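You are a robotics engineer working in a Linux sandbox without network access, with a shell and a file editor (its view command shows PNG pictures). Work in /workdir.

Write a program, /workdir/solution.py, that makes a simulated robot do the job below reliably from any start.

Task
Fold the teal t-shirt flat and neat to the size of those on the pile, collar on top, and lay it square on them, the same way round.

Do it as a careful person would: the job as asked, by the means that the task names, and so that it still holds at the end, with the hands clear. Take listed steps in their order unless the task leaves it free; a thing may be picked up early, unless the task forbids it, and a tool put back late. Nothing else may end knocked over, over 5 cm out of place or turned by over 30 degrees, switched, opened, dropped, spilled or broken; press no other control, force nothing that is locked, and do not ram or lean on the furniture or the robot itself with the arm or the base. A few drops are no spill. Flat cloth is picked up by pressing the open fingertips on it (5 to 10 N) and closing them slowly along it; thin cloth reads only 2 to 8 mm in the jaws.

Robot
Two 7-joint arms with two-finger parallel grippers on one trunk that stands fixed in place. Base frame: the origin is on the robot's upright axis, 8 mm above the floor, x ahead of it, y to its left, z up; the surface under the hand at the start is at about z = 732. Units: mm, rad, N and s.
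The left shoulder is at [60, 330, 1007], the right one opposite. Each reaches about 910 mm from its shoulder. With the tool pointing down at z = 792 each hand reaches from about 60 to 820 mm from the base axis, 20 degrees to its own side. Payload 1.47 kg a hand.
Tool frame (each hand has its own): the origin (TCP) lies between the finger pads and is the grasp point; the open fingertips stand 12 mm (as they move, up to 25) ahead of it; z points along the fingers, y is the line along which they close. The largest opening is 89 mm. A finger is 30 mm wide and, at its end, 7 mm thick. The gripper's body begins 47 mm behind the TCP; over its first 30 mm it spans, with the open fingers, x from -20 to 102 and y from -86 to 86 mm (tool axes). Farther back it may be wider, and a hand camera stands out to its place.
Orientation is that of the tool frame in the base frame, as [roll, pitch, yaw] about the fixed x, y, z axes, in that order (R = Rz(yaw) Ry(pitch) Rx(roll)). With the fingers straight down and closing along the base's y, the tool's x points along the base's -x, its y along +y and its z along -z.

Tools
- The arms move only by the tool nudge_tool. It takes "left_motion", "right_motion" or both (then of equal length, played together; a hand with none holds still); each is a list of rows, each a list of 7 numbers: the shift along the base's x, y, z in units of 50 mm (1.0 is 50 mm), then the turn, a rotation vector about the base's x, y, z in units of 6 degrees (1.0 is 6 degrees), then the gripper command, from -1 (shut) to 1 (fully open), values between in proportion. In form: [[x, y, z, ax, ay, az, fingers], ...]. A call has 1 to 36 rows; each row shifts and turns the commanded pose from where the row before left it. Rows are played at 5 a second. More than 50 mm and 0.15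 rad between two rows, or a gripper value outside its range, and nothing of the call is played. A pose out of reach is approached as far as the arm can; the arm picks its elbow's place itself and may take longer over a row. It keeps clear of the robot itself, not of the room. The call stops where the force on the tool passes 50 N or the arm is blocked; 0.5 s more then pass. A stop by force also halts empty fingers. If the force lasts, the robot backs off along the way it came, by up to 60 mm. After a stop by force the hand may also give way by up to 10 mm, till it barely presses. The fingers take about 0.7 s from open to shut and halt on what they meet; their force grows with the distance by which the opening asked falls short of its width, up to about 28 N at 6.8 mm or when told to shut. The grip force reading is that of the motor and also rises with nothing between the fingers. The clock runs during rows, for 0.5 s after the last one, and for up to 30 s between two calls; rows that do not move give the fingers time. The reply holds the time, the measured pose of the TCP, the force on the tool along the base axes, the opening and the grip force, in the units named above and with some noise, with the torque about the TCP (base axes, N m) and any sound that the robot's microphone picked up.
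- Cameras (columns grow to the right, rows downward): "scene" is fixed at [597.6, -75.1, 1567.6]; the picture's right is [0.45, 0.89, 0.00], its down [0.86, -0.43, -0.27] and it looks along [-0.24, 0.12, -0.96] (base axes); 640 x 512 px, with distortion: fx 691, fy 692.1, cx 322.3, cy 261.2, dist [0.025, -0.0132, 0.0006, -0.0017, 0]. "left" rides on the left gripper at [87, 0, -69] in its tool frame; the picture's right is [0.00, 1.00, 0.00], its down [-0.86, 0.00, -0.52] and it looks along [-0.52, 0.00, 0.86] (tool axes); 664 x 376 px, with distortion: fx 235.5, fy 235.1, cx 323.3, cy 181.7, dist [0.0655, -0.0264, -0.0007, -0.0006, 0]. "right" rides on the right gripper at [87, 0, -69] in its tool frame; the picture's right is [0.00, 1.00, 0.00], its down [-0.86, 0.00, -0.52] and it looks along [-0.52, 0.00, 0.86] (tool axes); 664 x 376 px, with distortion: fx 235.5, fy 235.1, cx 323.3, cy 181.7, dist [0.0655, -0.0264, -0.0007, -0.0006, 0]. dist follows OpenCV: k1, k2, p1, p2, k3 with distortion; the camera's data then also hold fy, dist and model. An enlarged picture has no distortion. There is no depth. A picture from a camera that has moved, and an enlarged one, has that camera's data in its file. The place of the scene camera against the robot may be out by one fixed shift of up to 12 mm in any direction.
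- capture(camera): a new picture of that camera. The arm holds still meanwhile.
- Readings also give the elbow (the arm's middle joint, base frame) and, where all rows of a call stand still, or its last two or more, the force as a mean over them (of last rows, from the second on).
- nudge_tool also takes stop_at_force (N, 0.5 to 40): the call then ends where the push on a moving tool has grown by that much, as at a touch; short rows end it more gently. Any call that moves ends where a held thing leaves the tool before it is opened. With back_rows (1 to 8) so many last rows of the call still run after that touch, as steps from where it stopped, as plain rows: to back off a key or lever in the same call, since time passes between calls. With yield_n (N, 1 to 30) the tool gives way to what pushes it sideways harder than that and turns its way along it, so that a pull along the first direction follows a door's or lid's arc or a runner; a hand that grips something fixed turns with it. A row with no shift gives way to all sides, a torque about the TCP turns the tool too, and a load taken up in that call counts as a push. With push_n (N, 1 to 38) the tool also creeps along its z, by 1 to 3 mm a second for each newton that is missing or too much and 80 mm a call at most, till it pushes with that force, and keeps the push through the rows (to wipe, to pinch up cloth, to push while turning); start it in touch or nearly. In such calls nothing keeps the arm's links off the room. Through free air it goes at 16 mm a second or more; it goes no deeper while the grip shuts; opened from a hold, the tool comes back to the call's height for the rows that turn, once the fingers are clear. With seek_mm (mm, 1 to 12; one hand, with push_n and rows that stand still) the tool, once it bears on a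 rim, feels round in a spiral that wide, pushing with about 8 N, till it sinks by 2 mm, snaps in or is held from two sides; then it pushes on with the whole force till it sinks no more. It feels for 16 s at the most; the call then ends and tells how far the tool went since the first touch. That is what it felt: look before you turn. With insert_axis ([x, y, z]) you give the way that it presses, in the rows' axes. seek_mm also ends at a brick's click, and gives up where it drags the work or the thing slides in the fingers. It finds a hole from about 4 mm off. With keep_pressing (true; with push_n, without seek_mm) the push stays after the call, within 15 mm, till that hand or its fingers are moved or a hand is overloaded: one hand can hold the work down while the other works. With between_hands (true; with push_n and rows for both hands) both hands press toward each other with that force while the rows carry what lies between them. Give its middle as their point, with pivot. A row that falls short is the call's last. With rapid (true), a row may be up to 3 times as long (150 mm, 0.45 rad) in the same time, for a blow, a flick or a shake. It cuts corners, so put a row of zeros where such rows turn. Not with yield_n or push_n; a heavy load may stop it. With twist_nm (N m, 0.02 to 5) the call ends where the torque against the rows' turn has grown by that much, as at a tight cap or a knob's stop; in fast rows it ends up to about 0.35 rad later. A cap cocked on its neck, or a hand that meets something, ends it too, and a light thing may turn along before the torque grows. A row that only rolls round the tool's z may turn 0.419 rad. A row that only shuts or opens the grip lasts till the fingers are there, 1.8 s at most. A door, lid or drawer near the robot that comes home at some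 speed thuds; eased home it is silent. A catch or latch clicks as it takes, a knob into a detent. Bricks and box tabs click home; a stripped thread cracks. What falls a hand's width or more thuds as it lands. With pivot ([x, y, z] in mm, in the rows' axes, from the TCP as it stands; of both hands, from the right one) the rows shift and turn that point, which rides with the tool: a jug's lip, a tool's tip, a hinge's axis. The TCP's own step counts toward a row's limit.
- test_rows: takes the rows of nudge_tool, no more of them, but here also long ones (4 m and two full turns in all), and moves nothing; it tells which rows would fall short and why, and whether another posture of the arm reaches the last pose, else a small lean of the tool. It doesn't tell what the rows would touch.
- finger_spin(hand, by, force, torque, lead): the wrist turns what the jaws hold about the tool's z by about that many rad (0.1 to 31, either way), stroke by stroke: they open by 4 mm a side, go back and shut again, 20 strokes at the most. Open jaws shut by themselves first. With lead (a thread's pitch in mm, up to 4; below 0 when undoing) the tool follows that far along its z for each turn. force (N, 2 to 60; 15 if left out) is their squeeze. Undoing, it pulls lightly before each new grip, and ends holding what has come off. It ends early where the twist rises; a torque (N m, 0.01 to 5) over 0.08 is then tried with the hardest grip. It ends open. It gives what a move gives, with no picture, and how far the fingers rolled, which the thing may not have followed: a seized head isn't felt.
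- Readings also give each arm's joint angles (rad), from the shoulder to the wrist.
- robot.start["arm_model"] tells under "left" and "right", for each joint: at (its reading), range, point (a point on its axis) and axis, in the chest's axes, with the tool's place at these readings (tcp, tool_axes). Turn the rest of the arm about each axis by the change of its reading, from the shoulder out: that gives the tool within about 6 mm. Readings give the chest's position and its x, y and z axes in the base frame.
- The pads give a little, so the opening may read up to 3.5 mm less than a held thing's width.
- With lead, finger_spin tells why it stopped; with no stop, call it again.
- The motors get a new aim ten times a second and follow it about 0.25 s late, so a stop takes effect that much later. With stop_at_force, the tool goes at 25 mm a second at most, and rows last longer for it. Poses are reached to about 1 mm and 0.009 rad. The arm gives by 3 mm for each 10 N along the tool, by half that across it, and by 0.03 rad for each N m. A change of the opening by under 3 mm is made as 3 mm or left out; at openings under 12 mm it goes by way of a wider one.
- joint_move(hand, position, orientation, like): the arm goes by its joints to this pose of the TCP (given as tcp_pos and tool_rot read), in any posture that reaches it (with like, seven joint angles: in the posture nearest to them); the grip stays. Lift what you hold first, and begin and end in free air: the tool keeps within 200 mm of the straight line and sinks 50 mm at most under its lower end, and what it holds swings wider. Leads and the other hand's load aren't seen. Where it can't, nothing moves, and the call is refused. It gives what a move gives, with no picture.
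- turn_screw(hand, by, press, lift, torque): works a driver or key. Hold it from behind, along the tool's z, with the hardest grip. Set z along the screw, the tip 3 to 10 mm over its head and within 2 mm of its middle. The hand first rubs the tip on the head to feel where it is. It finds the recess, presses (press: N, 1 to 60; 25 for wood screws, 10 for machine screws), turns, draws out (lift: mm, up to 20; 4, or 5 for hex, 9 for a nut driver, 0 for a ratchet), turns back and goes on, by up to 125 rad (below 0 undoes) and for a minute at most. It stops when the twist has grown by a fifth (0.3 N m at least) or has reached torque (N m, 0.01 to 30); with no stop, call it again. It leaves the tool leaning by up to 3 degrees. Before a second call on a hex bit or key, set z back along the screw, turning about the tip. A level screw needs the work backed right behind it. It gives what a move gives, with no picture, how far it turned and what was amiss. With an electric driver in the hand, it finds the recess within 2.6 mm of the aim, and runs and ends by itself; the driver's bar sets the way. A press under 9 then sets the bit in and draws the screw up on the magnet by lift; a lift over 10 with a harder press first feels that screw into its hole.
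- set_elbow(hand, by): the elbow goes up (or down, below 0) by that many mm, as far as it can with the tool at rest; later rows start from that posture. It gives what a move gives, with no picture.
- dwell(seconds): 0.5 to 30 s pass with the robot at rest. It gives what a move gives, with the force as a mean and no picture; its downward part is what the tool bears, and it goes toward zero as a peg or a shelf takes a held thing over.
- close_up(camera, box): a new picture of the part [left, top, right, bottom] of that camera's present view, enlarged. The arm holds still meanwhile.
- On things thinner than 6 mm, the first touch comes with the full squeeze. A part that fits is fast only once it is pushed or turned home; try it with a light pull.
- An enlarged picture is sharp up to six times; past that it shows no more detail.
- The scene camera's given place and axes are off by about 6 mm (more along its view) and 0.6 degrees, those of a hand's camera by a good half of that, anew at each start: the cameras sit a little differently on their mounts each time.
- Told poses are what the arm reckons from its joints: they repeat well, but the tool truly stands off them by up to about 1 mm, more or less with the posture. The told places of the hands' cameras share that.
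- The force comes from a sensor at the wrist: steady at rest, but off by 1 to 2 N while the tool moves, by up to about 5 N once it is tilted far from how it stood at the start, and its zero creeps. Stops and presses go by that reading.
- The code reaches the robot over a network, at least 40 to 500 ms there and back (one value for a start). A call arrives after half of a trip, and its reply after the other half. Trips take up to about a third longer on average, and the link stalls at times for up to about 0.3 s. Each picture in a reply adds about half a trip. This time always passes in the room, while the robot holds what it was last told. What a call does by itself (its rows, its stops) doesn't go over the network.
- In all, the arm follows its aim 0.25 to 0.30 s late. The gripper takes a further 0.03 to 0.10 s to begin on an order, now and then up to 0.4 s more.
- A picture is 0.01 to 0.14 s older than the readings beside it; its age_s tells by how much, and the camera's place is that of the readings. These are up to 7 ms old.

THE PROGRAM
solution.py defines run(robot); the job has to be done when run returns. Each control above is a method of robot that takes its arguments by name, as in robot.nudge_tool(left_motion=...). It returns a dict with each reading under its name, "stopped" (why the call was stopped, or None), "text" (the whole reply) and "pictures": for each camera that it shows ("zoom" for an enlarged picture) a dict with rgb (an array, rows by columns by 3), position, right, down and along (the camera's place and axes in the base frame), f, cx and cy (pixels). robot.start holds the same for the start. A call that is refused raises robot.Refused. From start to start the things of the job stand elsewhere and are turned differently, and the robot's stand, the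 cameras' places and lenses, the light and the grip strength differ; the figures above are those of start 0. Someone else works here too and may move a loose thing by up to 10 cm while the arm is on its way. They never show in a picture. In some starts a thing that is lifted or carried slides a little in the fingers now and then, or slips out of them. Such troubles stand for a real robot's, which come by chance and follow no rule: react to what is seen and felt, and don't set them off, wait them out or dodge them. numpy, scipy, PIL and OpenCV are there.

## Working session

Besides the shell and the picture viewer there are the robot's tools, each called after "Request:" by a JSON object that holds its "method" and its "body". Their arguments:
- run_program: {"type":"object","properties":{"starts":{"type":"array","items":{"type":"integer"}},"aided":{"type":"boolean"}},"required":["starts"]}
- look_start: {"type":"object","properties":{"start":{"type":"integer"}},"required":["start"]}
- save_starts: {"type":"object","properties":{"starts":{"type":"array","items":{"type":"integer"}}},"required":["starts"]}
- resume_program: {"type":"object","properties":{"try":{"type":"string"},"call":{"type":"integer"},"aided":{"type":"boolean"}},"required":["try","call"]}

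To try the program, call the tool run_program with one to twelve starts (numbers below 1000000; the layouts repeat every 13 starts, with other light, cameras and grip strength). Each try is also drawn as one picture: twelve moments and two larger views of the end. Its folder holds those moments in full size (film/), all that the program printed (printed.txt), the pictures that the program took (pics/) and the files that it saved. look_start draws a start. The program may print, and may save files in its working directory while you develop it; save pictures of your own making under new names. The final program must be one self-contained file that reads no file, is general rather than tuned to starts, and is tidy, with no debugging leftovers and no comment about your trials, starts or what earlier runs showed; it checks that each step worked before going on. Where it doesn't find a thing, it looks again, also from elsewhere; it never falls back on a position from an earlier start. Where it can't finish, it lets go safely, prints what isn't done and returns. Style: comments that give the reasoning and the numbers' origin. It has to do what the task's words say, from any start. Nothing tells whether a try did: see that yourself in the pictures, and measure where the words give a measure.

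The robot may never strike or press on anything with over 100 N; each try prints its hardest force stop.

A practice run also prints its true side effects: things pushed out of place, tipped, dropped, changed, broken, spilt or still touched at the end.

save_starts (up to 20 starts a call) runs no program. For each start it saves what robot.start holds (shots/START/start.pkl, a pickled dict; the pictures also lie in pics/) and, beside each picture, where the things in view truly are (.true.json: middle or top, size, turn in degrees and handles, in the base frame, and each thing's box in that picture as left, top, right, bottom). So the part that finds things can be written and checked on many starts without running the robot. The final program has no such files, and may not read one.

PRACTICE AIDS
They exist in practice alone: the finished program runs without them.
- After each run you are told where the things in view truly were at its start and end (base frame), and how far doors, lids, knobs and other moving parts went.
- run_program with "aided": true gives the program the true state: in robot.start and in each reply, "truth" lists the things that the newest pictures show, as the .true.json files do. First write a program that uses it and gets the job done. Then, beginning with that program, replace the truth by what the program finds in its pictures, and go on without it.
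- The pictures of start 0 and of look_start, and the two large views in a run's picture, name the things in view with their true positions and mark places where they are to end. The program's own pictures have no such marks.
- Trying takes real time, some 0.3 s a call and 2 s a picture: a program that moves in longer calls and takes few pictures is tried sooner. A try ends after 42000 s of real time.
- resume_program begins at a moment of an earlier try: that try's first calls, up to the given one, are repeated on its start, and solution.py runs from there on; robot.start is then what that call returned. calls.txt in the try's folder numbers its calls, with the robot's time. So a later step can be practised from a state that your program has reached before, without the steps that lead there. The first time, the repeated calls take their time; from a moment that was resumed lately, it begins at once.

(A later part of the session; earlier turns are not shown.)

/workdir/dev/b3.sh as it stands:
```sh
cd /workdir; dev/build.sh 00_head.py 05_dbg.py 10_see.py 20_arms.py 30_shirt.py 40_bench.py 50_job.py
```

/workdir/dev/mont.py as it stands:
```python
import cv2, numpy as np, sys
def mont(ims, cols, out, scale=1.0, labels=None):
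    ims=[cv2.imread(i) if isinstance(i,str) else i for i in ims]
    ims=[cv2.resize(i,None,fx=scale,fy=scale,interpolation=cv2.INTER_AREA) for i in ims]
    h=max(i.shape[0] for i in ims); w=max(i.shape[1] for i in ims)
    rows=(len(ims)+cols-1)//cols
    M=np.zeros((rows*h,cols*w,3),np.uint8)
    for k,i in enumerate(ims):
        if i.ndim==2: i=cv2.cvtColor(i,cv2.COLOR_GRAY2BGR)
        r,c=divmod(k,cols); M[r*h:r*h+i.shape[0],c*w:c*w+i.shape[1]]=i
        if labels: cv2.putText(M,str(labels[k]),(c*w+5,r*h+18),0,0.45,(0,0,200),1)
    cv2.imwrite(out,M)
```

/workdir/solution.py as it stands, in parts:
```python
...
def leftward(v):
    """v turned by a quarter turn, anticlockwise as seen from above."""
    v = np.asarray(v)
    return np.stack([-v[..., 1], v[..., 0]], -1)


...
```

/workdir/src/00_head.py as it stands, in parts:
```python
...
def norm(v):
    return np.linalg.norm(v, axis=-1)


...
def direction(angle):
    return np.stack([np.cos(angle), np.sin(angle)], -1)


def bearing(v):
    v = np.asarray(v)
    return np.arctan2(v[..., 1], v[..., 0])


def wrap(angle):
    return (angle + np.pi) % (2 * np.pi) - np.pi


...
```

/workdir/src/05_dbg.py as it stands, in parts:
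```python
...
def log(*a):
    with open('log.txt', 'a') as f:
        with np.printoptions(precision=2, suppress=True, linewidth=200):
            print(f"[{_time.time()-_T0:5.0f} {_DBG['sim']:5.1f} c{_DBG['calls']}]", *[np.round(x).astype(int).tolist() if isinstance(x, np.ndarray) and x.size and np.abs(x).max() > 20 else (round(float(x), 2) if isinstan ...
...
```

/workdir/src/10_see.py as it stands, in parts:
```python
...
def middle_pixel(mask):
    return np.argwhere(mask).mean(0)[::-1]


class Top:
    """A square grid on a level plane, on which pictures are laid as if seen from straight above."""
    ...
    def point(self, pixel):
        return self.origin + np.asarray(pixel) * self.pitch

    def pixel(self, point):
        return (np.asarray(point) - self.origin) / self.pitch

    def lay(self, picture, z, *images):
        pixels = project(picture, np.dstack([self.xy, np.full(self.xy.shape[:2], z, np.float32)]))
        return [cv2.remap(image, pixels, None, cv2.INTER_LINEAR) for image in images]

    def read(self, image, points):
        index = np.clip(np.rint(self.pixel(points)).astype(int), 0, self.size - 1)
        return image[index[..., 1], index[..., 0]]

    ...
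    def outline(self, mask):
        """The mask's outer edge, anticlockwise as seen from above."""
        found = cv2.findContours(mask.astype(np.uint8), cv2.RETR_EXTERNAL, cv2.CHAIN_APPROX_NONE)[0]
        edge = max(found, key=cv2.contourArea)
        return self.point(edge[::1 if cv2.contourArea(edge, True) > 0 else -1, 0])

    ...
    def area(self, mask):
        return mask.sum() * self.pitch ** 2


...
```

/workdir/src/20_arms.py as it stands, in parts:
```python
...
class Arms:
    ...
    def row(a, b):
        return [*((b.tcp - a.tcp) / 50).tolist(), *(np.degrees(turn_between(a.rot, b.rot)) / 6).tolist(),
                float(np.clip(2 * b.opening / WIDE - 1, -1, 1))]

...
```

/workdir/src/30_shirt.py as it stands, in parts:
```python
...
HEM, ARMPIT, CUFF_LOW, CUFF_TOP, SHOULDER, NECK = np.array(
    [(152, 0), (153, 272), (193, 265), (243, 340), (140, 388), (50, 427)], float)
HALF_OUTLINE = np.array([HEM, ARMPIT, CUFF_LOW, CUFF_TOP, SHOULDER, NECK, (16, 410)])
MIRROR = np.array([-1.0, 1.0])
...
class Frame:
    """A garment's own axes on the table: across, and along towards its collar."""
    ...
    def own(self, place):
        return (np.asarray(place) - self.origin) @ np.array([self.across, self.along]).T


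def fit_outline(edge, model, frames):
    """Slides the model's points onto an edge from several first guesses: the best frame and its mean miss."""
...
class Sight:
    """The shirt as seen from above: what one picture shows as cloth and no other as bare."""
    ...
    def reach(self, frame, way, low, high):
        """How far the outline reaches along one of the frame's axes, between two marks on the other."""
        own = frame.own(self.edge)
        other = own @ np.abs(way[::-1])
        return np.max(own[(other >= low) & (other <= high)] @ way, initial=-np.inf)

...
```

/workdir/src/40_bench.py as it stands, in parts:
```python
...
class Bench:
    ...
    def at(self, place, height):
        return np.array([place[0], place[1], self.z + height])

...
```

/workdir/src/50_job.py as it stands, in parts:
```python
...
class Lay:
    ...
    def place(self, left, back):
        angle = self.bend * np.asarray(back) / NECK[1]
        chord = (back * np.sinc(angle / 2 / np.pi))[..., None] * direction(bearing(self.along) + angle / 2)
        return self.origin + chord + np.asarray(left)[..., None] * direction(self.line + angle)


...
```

View /workdir/view/o.png

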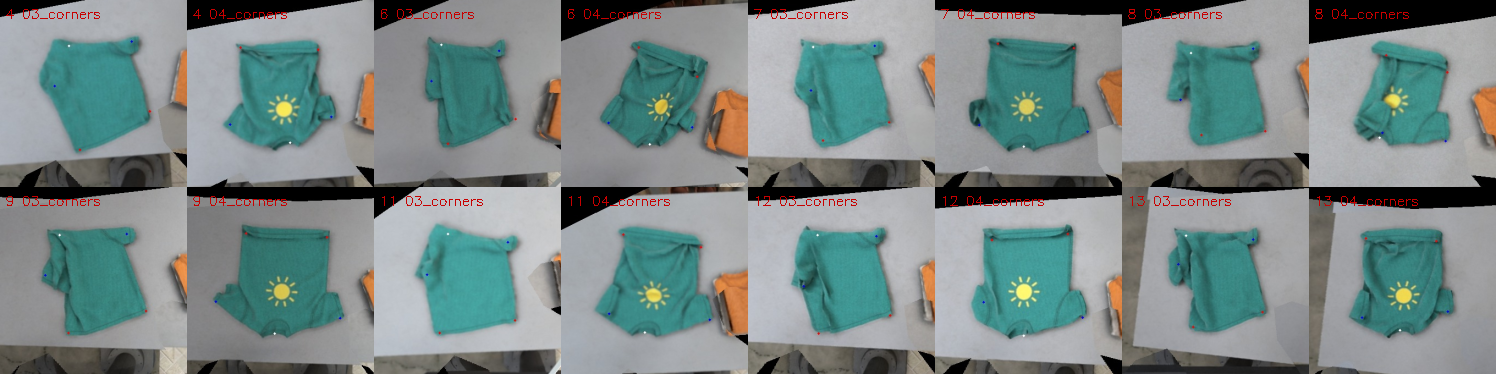

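```bash
cd /workdir && cat dev/lib.py; bash dev/b3.sh; cat > dev/tz.py <<'E'
import sys,re,glob
for d in sys.argv[1:]:
  for f in sorted(glob.glob(f'/workdir/runs/{d}/log.txt'),key=lambda d:int(re.findall(r'start(\d+)',d)[0])):
    out=[]; z=None
    for l in open(f):
        if '] felt' in l and z is None: z=float(l.split()[-1])
        m=re.search(r'truth (\S+) (\{.*)',l)
        if m:
            t=eval(m.group(2)); k=[k for k in t if 'open' in k][0]; out.append(f"{m.group(1)[:6]}:{t['top_z']-(z or 734):.0f}/{t[k]}")
    print(f.split('/')[-2],' '.join(out[2:] if z else out))
E
python3 dev/tz.py '019*' 018_start5 '017*' 015_start9; grep truth runs/019_start9/log.txt | head -1; cat > dev/t_col.py <<'E'
import sys,glob,pickle,re,numpy as np; sys.path.insert(0,'/workdir'); import solution as S
def load(f):
    s=pickle.load(open(f,'rb')); o=S.Sight.__new__(S.Sight); o.top=S.Top(s['origin']+450,450,2.0); o.mask=np.unpackbits(s['mask'])[:450*450].reshape(450,450)>0
    o.edge=o.top.outline(o.mask); o.centre=o.top.point(S.middle_pixel(o.mask)); o.area=o.top.area(o.mask); o.print_area=s.get('print_area',0); return o,s
def lays(d):
    out={}; n=1; lay=None
    for l in open(d+'/log.txt'):
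        m=re.search(r'\] lay \[(.*?)\] (\S+) \[(.*?)\]',l)
        if m: lay=(np.array(eval(m.group(1)),float),np.array(m.group(3).split(),float))
        m=re.search(r'\] span (\S+)',l)
        if m: lay=lay[:2]+(float(m.group(1)),)
        if '] look ' in l: n+=1; out[n]=lay
    return out
if __name__=='__main__':
  for d in sorted(glob.glob('/workdir/runs/018*')):
    L=lays(d); row=[]
    for f in sorted(glob.glob(d+'/s0[3-9].pkl')):
        o,s=load(f); lay=L[int(f[-6:-4])]
        if s['name']!='corners': continue
        a=S.bearing(lay[1]); far=(o.edge-lay[0])@lay[1]
        fr=[S.Frame(lay[0]+(np.max((o.edge-lay[0])@S.direction(a+k))-427)*S.direction(a+k),a+k) for k in (-.3,-.15,0,.15,.3)]
        c,miss=S.fit_outline(o.edge,S.COLLAR_TRACE,fr)
        e=c.own(s['truth']['neck'][:2])-(0,408)
        row.append(f"{lay[2]:.0f}:{miss:.1f}({e[0]:.0f},{e[1]:.0f}|{np.degrees(S.wrap(c.angle-a)):.0f})")
    print(d[-7:],' '.join(row))
E
python3 dev/t_col.py
```

```text
import sys,json,glob,pickle,re,os,numpy as np,cv2
sys.path.insert(0,'/workdir'); sys.path.insert(0,'/workdir/dev')
import solution as S
from mont import mont
def pic(f):
    p=json.load(open(f[:-4]+'.json')); p['rgb']=cv2.imread(f)[...,::-1].copy(); p=S.balanced(p); p['clear']=np.ones(p['rgb'].shape[:2],bool); return p
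def up(im): return np.ascontiguousarray(im.transpose(1,0,2)[::-1,::-1])
1364 solution.py
019_start9 packet:39/0.29 spun:39/0.29 packet:38/0.29 spun:39/0.29 packet:38/0.29 spun:39/0.29 packet:38/0.29
018_start5 corner:43/0.68 corner:28/0.91 should:37/0.84 should:22/0.95 pulled:26/0.91 side1:41/0.7 side-1:37/0.53 half:50/0.29 placed:103/0.26
017_start9 packet:39/0.29 lift:139/0.18 down:90/0.24 placed:89/0.27
015_start9 tips:33/0.69 hem:27/0.88 should:29/0.93 side1:31/0.73 side-1:36/0.54 half:38/0.29 packet:38/0.29 placed:76/0.26
[    2 143.1 c2] truth packet {'centre': [449.0, 6.0, 748.0], 'corners': [[348.0, 99.0, 750.0], [360.0, -101.0, 744.0], [536.0, -101.0, 745.0], [539.0, 108.0, 749.0]], 'top_z': 773.0, 'own_corners': [[362.0, -30.0, 745.0], [360.0, 32.0, 750.0], [465.0, 3.0, 740.0], [411.0, 11.0, 750.0]], 'lies_open': 0.29, 'neck': [368.0, 14.0, 750.0]}
_start0 274:5.8(31,-344|20) 286:4.6(-112,-4|-27)
_start1 282:6.0(66,-334|15) 240:5.2(113,-10|23) 406:6.8(45,-234|7) 283:2.8(-6,11|2) 401:6.6(7,-229|3) 286:3.0(-5,9|0) 424:6.8(35,-234|9)
start11 285:6.2(30,-350|18) 275:3.2(-1,12|4) 433:6.7(42,-244|8) 291:2.8(-9,10|4) 440:6.4(34,-244|7) 287:4.6(19,18|20) 475:4.1(128,-18|-19)
start12 279:5.0(37,-352|17) 291:5.0(119,-3|19) 408:6.2(56,-228|9) 300:2.6(1,11|-3) 477:6.5(-15,-186|-5) 295:3.5(10,14|0) 480:6.6(-28,-171|-2)
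start13 279:5.1(54,-354|22) 248:4.2(-3,7|1) 419:6.8(13,-238|4) 290:1.3(0,6|3) 378:6.7(-14,-248|-4) 284:1.3(-1,5|2) 372:6.5(-7,-248|-5)
_start3 278:5.6(34,-349|19) 280:3.7(109,-4|12) 382:6.3(30,-246|5) 275:3.1(9,10|5) 453:6.5(-26,-187|-7) 278:3.3(7,13|1) 451:6.4(-22,-192|-2)
_start4 292:5.8(12,-366|29) 261:5.2(-125,-14|-17) 261:5.9(-82,-278|-6) 237:4.3(-44,-11|9) 418:6.1(-36,-223|-0) 261:2.6(0,9|1) 424:6.2(-35,-227|-4)
_start5 280:5.1(45,-362|26) 247:4.8(-13,6|-0)
_start6 268:5.0(4,-357|22) 229:6.0(-91,3|-8) 217:6.0(-56,-258|-1) 238:5.8(-24,16|1) 387:6.6(-23,-237|-1) 280:5.3(10,12|0) 321:5.7(64,-286|0)
_start7 273:5.7(10,-353|29) 261:4.3(104,-1|12) 476:6.7(24,-183|4) 290:4.5(26,14|2) 476:6.6(-26,-190|-3) 296:2.7(2,13|-6) 473:6.4(-26,-193|-4)
_start8 287:4.9(70,-337|14) 218:4.2(111,-10|10) 317:5.0(106,-260|-1) 243:3.2(-0,12|-4) 279:5.6(45,-245|3) 279:3.5(8,9|-11) 275:4.9(68,-255|7)
_start9 290:6.0(50,-358|18) 298:4.7(102,2|14) 446:6.6(-6,-197|-3) 296:3.0(3,14|-6) 347:4.9(62,-277|13) 284:3.6(2,13|-3) 337:5.7(46,-276|7)
```

```bash
cd /workdir && cat > dev/t_col2.py <<'E'
import sys; sys.path.insert(0,'/workdir/dev'); from t_col import *
import cv2
def collar(o,angle,W=float(sys.argv[1]) if len(sys.argv)>1 else 120):
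    us=np.arange(-W,W+1,4); model=np.interp(np.abs(us),*S.HALF_OUTLINE[:2:-1].T); best=[]
    for a in angle+np.radians(np.arange(-24,25,2)):
        f=S.Frame(o.centre,a); own=f.own(o.edge); prof=np.full(201,-400.); np.maximum.at(prof,np.clip(np.rint(own[:,0]/4).astype(int)+100,0,200),own[:,1])
        for u in range(-60,61,4):
            d=prof[((us+u)/4).astype(int)+100]-model; v=np.median(d); miss=np.minimum(np.abs(d-v),30).mean()
            best.append((miss+abs(u)/50,miss,S.Frame(f.place((u,v)),a)))
    return min(best,key=lambda b:b[0])[:0:-1]
if __name__=='__main__':
  for d in sorted(glob.glob('/workdir/runs/018*')):
    L=lays(d); row=[]
    for f in sorted(glob.glob(d+'/s0[3-9].pkl')):
        o,s=load(f); lay=L[int(f[-6:-4])]
        if s['name']!='corners': continue
        a=S.bearing(lay[1]); c,miss=collar(o,a)
        e=c.own(s['truth']['neck'][:2])-(0,415)
        row.append(f"{miss:.1f}({e[0]:.0f},{e[1]:.0f}|{c.own(o.centre)[1]:.0f})" if abs(e[1])<100 else f"[{miss:.1f}|{c.own(o.centre)[1]:.0f}]")
    print(d[-7:],' '.join(row))
E
python3 dev/t_col2.py 120
```

```text
_start0 [6.0|239] 4.3(-88,-2|219)
_start1 [5.8|242] 5.6(-4,7|238) [6.4|246] 2.2(1,3|225) [6.6|242] 2.4(4,2|227) [6.8|243]
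start11 [6.1|236] 3.6(6,5|239) [6.5|241] 2.5(-8,3|230) [6.3|238] 4.8(7,10|241) 4.6(113,-18|299)
start12 [5.1|241] 4.4(101,-3|231) [6.2|242] 2.1(2,3|229) [6.6|254] 3.0(3,7|226) [6.2|256]
start13 [5.4|239] 4.0(-6,0|234) [6.1|245] 1.5(4,-2|224) [6.3|240] 1.6(-2,-3|226) [6.2|239]
_start3 [5.2|238] 3.5(105,-10|228) [5.3|238] 2.8(3,3|235) [5.9|255] 3.3(0,6|230) [5.9|253]
_start4 [6.1|228] 5.7(-15,8|242) [5.9|251] 4.9(-52,-23|260) [5.4|252] 2.1(-1,1|232) [6.1|249]
_start5 [5.5|231] 4.9(-106,-14|224)
_start6 [5.2|246] 5.9(-79,1|241) [6.2|251] 5.0(-5,8|243) [6.2|242] 4.9(10,5|227) [5.5|233]
_start7 [5.5|243] 3.9(100,-7|226) [6.1|256] 3.2(5,7|227) [6.1|254] 2.5(0,6|229) [6.5|253]
_start8 [5.3|234] 4.5(104,-17|255) [5.0|243] 3.0(-1,4|238) [4.9|247] 2.6(3,1|241) [4.9|245]
_start9 [5.1|233] 4.0(102,-5|231) [6.4|250] 2.8(0,7|231) [5.1|232] 3.4(-0,4|234) [5.4|232]
```

```bash
cd /workdir && cat > dev/t_col2.py <<'E'
import sys; sys.path.insert(0,'/workdir/dev'); from t_col import *
import cv2
from mont import mont
G=np.stack(np.meshgrid(np.arange(-140,141,20),np.arange(50,381,22)),-1).reshape(-1,2)
def collar(o,angle,W=float(sys.argv[1]) if len(sys.argv)>1 else 120,K=float(sys.argv[2]) if len(sys.argv)>2 else 30):
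    us=np.arange(-W,W+1,4); model=np.interp(np.abs(us),*S.HALF_OUTLINE[:2:-1].T); best=[]
    for a in angle+np.radians(np.arange(-24,25,2)):
        f=S.Frame(o.centre,a); own=f.own(o.edge); prof=np.full(201,-400.); np.maximum.at(prof,np.clip(np.rint(own[:,0]/4).astype(int)+100,0,200),own[:,1])
        for u in range(-60,61,4):
            d=prof[((us+u)/4).astype(int)+100]-model; v=np.median(d); miss=np.minimum(np.abs(d-v),30).mean()
            fr=S.Frame(f.place((u,v)),a); bare=1-o.top.read(o.mask,fr.place(G)).mean()
            best.append((miss+K*bare+abs(a-angle)*4,miss,fr,bare))
    return min(best,key=lambda b:b[0])[1:]
if __name__=='__main__':
  ims=[];lab=[]
  for d in sorted(glob.glob('/workdir/runs/018*')):
    L=lays(d); row=[]
    for f in sorted(glob.glob(d+'/s0[3-9].pkl')):
        o,s=load(f); lay=L[int(f[-6:-4])]
        if s['name']!='corners': continue
        a=S.bearing(lay[1]); miss,c,bare=collar(o,a)
        e=c.own(s['truth']['neck'][:2])-(0,415)
        row.append(f"{miss:.1f}({e[0]:.0f},{e[1]:.0f}|{100*bare:.0f})" if abs(e[1])<100 else f"[{miss:.1f}|{100*bare:.0f}]")
        if f.endswith('04.pkl'):
            im=cv2.imread(glob.glob(d+'/v04*')[0])[::-1,::-1].transpose(1,0,2).copy(); cv2.polylines(im,[np.rint(o.top.pixel(c.place(S.OUTLINE))).astype(np.int32)],True,(0,255,255),1)
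            p=np.rint(o.top.pixel(o.centre)).astype(int); ims.append(im[p[1]-140:p[1]+140,p[0]-140:p[0]+140].transpose(1,0,2)[::-1,::-1].copy()); lab.append(d[-7:])
    print(d[-7:],' '.join(row))
  mont(ims,4,'/workdir/view/o.png',1,lab)
E
python3 dev/t_col2.py 120 30
```

```text
_start0 [5.9|12] 6.7(22,10|0)
_start1 [6.0|17] 6.3(-0,7|7) [6.5|14] 2.6(5,3|1) [6.6|12] 2.5(-2,2|1) [6.9|12]
start11 [6.1|9] 3.8(-7,6|6) [6.7|13] 2.5(-8,3|5) [6.3|12] 4.9(0,11|13) 4.9(105,-15|46)
start12 [5.3|11] 6.6(11,6|0) [6.3|16] 2.5(6,2|0) [6.6|19] 3.0(6,8|0) [6.5|22]
start13 [5.7|17] 4.0(-6,0|7) [6.8|15] 1.6(-2,-2|2) [6.3|12] 1.6(-2,-3|0) [6.2|11]
_start3 [6.4|9] 3.7(99,-6|6) [6.1|14] 2.9(1,3|3) [6.8|19] 3.3(0,6|0) [6.5|19]
_start4 [6.0|6] 5.7(-21,7|10) [6.1|22] 4.9(-52,-23|21) [5.7|19] 2.1(-1,1|2) [6.1|17]
_start5 [5.6|15] 5.0(-102,-13|3)
_start6 [5.4|26] 6.1(-81,-4|20) [6.6|26] 5.0(-5,8|15) [6.3|12] 5.0(6,4|4) [5.5|11]
_start7 [6.3|16] 3.9(100,-7|6) [7.0|22] 3.2(5,7|1) [6.6|19] 2.5(0,6|0) [6.5|19]
_start8 [5.6|19] 4.6(100,-18|20) [5.0|25] 3.0(-5,4|9) [5.6|12] 2.6(3,1|14) [4.9|15]
_start9 [6.3|11] 4.1(96,-2|5) [6.3|19] 2.9(-7,7|1) [5.4|11] 3.4(-0,4|5) [6.0|9]
```

View /workdir/view/o.png

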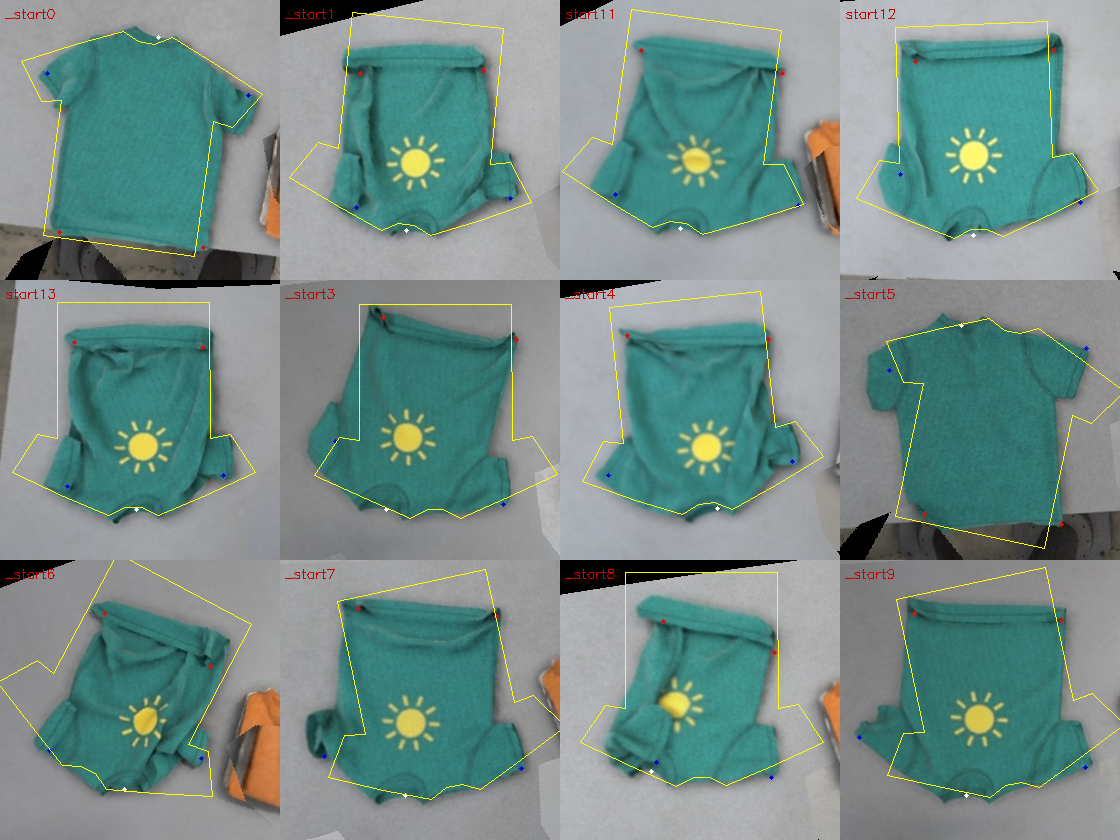

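```bash
cd /workdir && cat > /tmp/p.py <<'E'
import sys; sys.path.insert(0,'/workdir/dev'); from t_col import *
import cv2
im=np.full((1000,1100,3),255,np.uint8); P=lambda p:np.rint(np.c_[550+2*p[:,0],920-2*p[:,1]]).astype(np.int32)
fs=['018_start0/s04','018_start5/s04','018_start5/s06','018_start0/s06','015_start9/s05','015_start9/s04','018_start9/s04','018_start12/s06','018_start13/s06','018_start7/s08']
cols=[(255,0,0),(0,160,0),(0,0,255),(200,200,0),(200,0,200),(0,200,200),(120,120,120),(0,100,200),(200,100,0),(100,0,100)]
for k,(f,c) in enumerate(zip(fs,cols)):
    o,s=load('/workdir/runs/'+f+'.pkl'); t=s['truth']; h=np.mean(t['own_corners'][:2],0)[:2]; n=np.array(t['neck'][:2]); a=S.bearing(n-h)
    fr=S.Frame(n-412*S.direction(a),a); cv2.polylines(im,[P(fr.own(o.edge))],True,c,1,cv2.LINE_AA); cv2.putText(im,f+' %.0f'%S.norm(n-h),(420,400+20*k),0,.55,c,1)
cv2.polylines(im,[P(S.OUTLINE)],True,(0,0,0),2); cv2.imwrite('/workdir/view/o.png',im)
E
python3 /tmp/p.py
```

```text
(no output)
```

View /workdir/view/o.png

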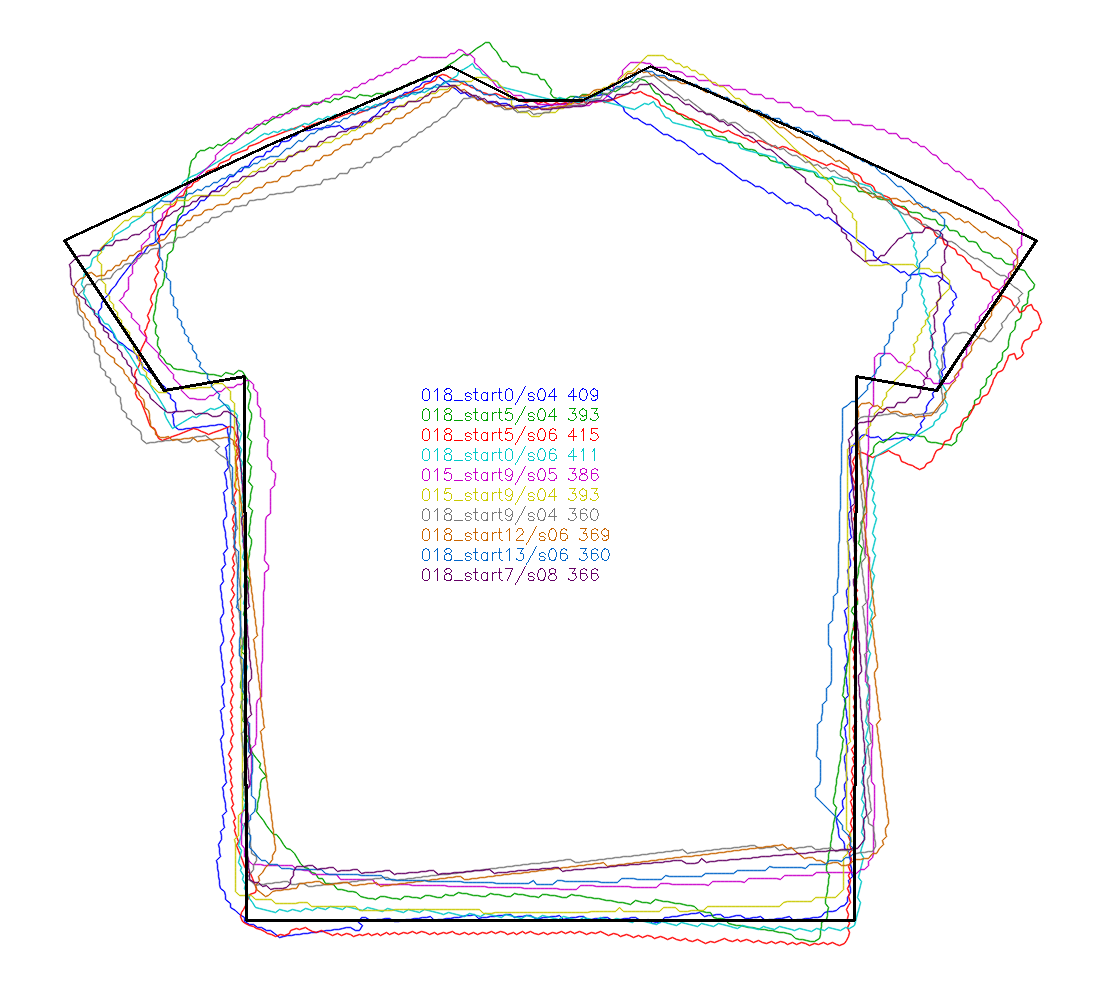

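```bash
cd /workdir && python3 - <<'E'
p='src/30_shirt.py'; s=open(p).read()
s=s.replace("[(152, 0), (153, 272), (193, 265), (243, 340), (140, 388), (50, 427)]","[(155, 0), (156, 250), (195, 245), (240, 322), (145, 384), (47, 427)]").replace("NECK, (16, 410)]","NECK, (20, 414)]")
open(p,'w').write(s)
E
bash dev/b3.sh; cat > dev/t_col3.py <<'E'
import sys; sys.path.insert(0,'/workdir/dev'); from t_col import *
import cv2
from solution import norm,unit,leftward,bearing,Frame,wrap
def necks(o):
    e=o.edge; hull=np.sort(cv2.convexHull(e.astype(np.float32),returnPoints=False)[:,0]); out=[]
    for i,j in zip(hull,np.roll(hull,-1)):
        gap=norm(e[j]-e[i])
        if not 55<gap<125: continue
        f=Frame((e[i]+e[j])/2,bearing(-leftward(e[j]-e[i]))); own=f.own(np.roll(e,-i,0)[:(j-i)%len(e)])
        deep=-own[np.abs(own[:,0])<15,1].mean()
        drops=[-o.reach(f,(0,1),u-5,u+5) for u in (gap/2+40,-gap/2-40)]
        c=f.own(o.centre); out.append((f,gap,deep,drops,c))
    return out
if __name__=='__main__':
  good=[];bad=[];n=0
  for f in sorted(glob.glob('/workdir/runs/01[58]*/s0[3-9].pkl')):
    o,s=load(f)
    if s['name'] not in('corners','hem','tips','shoulders'): continue
    n+=1
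    for fr,gap,deep,drops,c in necks(o):
        row=(f[14:-4],round(gap),round(deep,1),np.round(drops).tolist(),np.round(c).tolist(),np.round(fr.own(s['truth']['neck'][:2])).tolist())
        if norm(fr.origin-s['truth']['neck'][:2])<35: good.append(row)
        elif deep>5 and min(drops)>8 and abs(c[0])<120 and c[1]<-130: bad.append(row)
  print(n,len(good),len(bad))
  for r in good: print(*r[:5])
  print()
  for r in bad: print(*r)
E
python3 dev/t_col3.py | sed 's/\.0\b//g; s/start//'
```

```text
1364 solution.py
136 62 9
015_0/s04 88 6.5 [22, 2] [6, -146]
015_0/s05 86 20 [10, 152] [27, -167]
015_0/s06 117 10.9 [26, 3] [24, -139]
015_1/s04 96 15.8 [17, 12] [29, -148]
015_1/s07 93 11.4 [15, 14] [-4, -217]
015_10/s04 95 11 [26, 27] [30, -152]
015_10/s05 88 13.5 [24, 168] [33, -181]
015_10/s06 102 5.5 [21, 10] [26, -125]
015_10/s07 81 12.3 [16, inf] [31, -149]
015_12/s04 80 12.6 [22, 12] [-20, -217]
015_12/s05 90 24.7 [8, 15] [19, -201]
015_12/s06 102 21.3 [9, 15] [21, -197]
015_12/s07 102 14.8 [16, 18] [-14, -223]
015_3/s05 102 11.4 [24, 19] [35, -156]
015_3/s07 88 5.5 [21, 18] [10, -218]
015_4/s04 82 20.6 [24, 7] [-22, -216]
015_4/s05 98 26.2 [4, 10] [9, -198]
015_4/s06 92 12.6 [8, 12] [5, -212]
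015_4/s07 99 24.4 [8, 18] [35, -195]
015_6/s04 94 12.6 [28, 17] [-14, -205]
015_6/s06 98 9.7 [19, 10] [-14, -208]
015_6/s07 110 18.2 [4, 21] [24, -203]
015_8/s04 92 18 [16, 20] [1, -208]
015_8/s07 67 15.3 [14, 6] [11, -180]
015_9/s04 87 19.8 [20, 8] [-39, -212]
015_9/s05 94 23.6 [8, 14] [19, -203]
018_0/s04 84 10.2 [18, 29] [26, -213]
018_0/s05 84 12.9 [13, 21] [37, -189]
018_0/s06 92 8.7 [12, 26] [33, -207]
018_1/s04 78 7.5 [10, 22] [-4, -189]
018_1/s06 102 11.2 [20, 15] [-15, -202]
018_1/s08 98 11.7 [13, 17] [1, -199]
018_11/s04 92 11.1 [24, 12] [-35, -188]
018_11/s06 94 13.2 [20, 12] [-27, -197]
018_11/s08 95 2.3 [20, 10] [-48, -181]
018_11/s09 86 12.5 [13, 12] [-66, -135]
018_12/s04 76 5.6 [32, 4] [-62, -185]
018_12/s06 92 14.3 [17, 15] [-15, -198]
018_12/s08 96 12.2 [19, 17] [-14, -201]
018_13/s04 82 15.4 [20, 8] [-22, -193]
018_13/s06 98 12 [13, 11] [-11, -200]
018_13/s08 102 13.2 [9, 14] [-0, -198]
018_3/s04 88 11.7 [26, 19] [-27, -199]
018_3/s06 99 12.8 [20, 18] [-14, -193]
018_3/s08 97 11.6 [21, 13] [-9, -198]
018_4/s04 91 12.7 [21, 24] [-3, -190]
018_4/s08 98 14.6 [20, 16] [1, -196]
018_5/s04 80 15.6 [17, 31] [45, -205]
018_5/s05 90 13.5 [16, 24] [28, -201]
018_5/s06 99 9.5 [14, 21] [24, -210]
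018_6/s04 80 7 [37, 21] [-38, -180]
018_6/s06 99 10.6 [17, 23] [5, -185]
018_6/s08 92 13.6 [20, 14] [-6, -202]
018_7/s04 90 11.9 [30, 16] [-29, -199]
018_7/s06 98 12.8 [23, 15] [-7, -202]
018_7/s08 98 11.5 [19, 13] [-10, -198]
018_8/s04 78 19.1 [18, 13] [-59, -179]
018_8/s06 98 12.2 [21, 14] [-27, -189]
018_8/s08 114 11.7 [14, 17] [-13, -183]
018_9/s04 96 10.5 [28, 20] [-29, -195]
018_9/s06 91 13 [16, 16] [-22, -197]
018_9/s08 96 14.2 [20, 16] [-29, -192]

015_12/s07 94 9.6 [59, 23] [31, -218] [-110, -56]
015_8/s04 120 25.2 [13, 60] [-31, -182] [124, -67]
018_0/s06 117 5.1 [26, 14] [-37, -206] [-107, -16]
018_13/s03 95 23.4 [205, 11] [-85, -192] [36, -44]
018_13/s04 123 18.6 [8, 53] [33, -190] [135, -41]
018_6/s04 121 12.5 [22, 40] [-6, -167] [102, -21]
018_6/s06 115 8.5 [34, 53] [16, -189] [105, -32]
018_6/s09 110 14.6 [122, 79] [-56, -207] [36, -117]
018_8/s09 91 26.2 [inf, 54] [-114, -185] [-30, -130]
```

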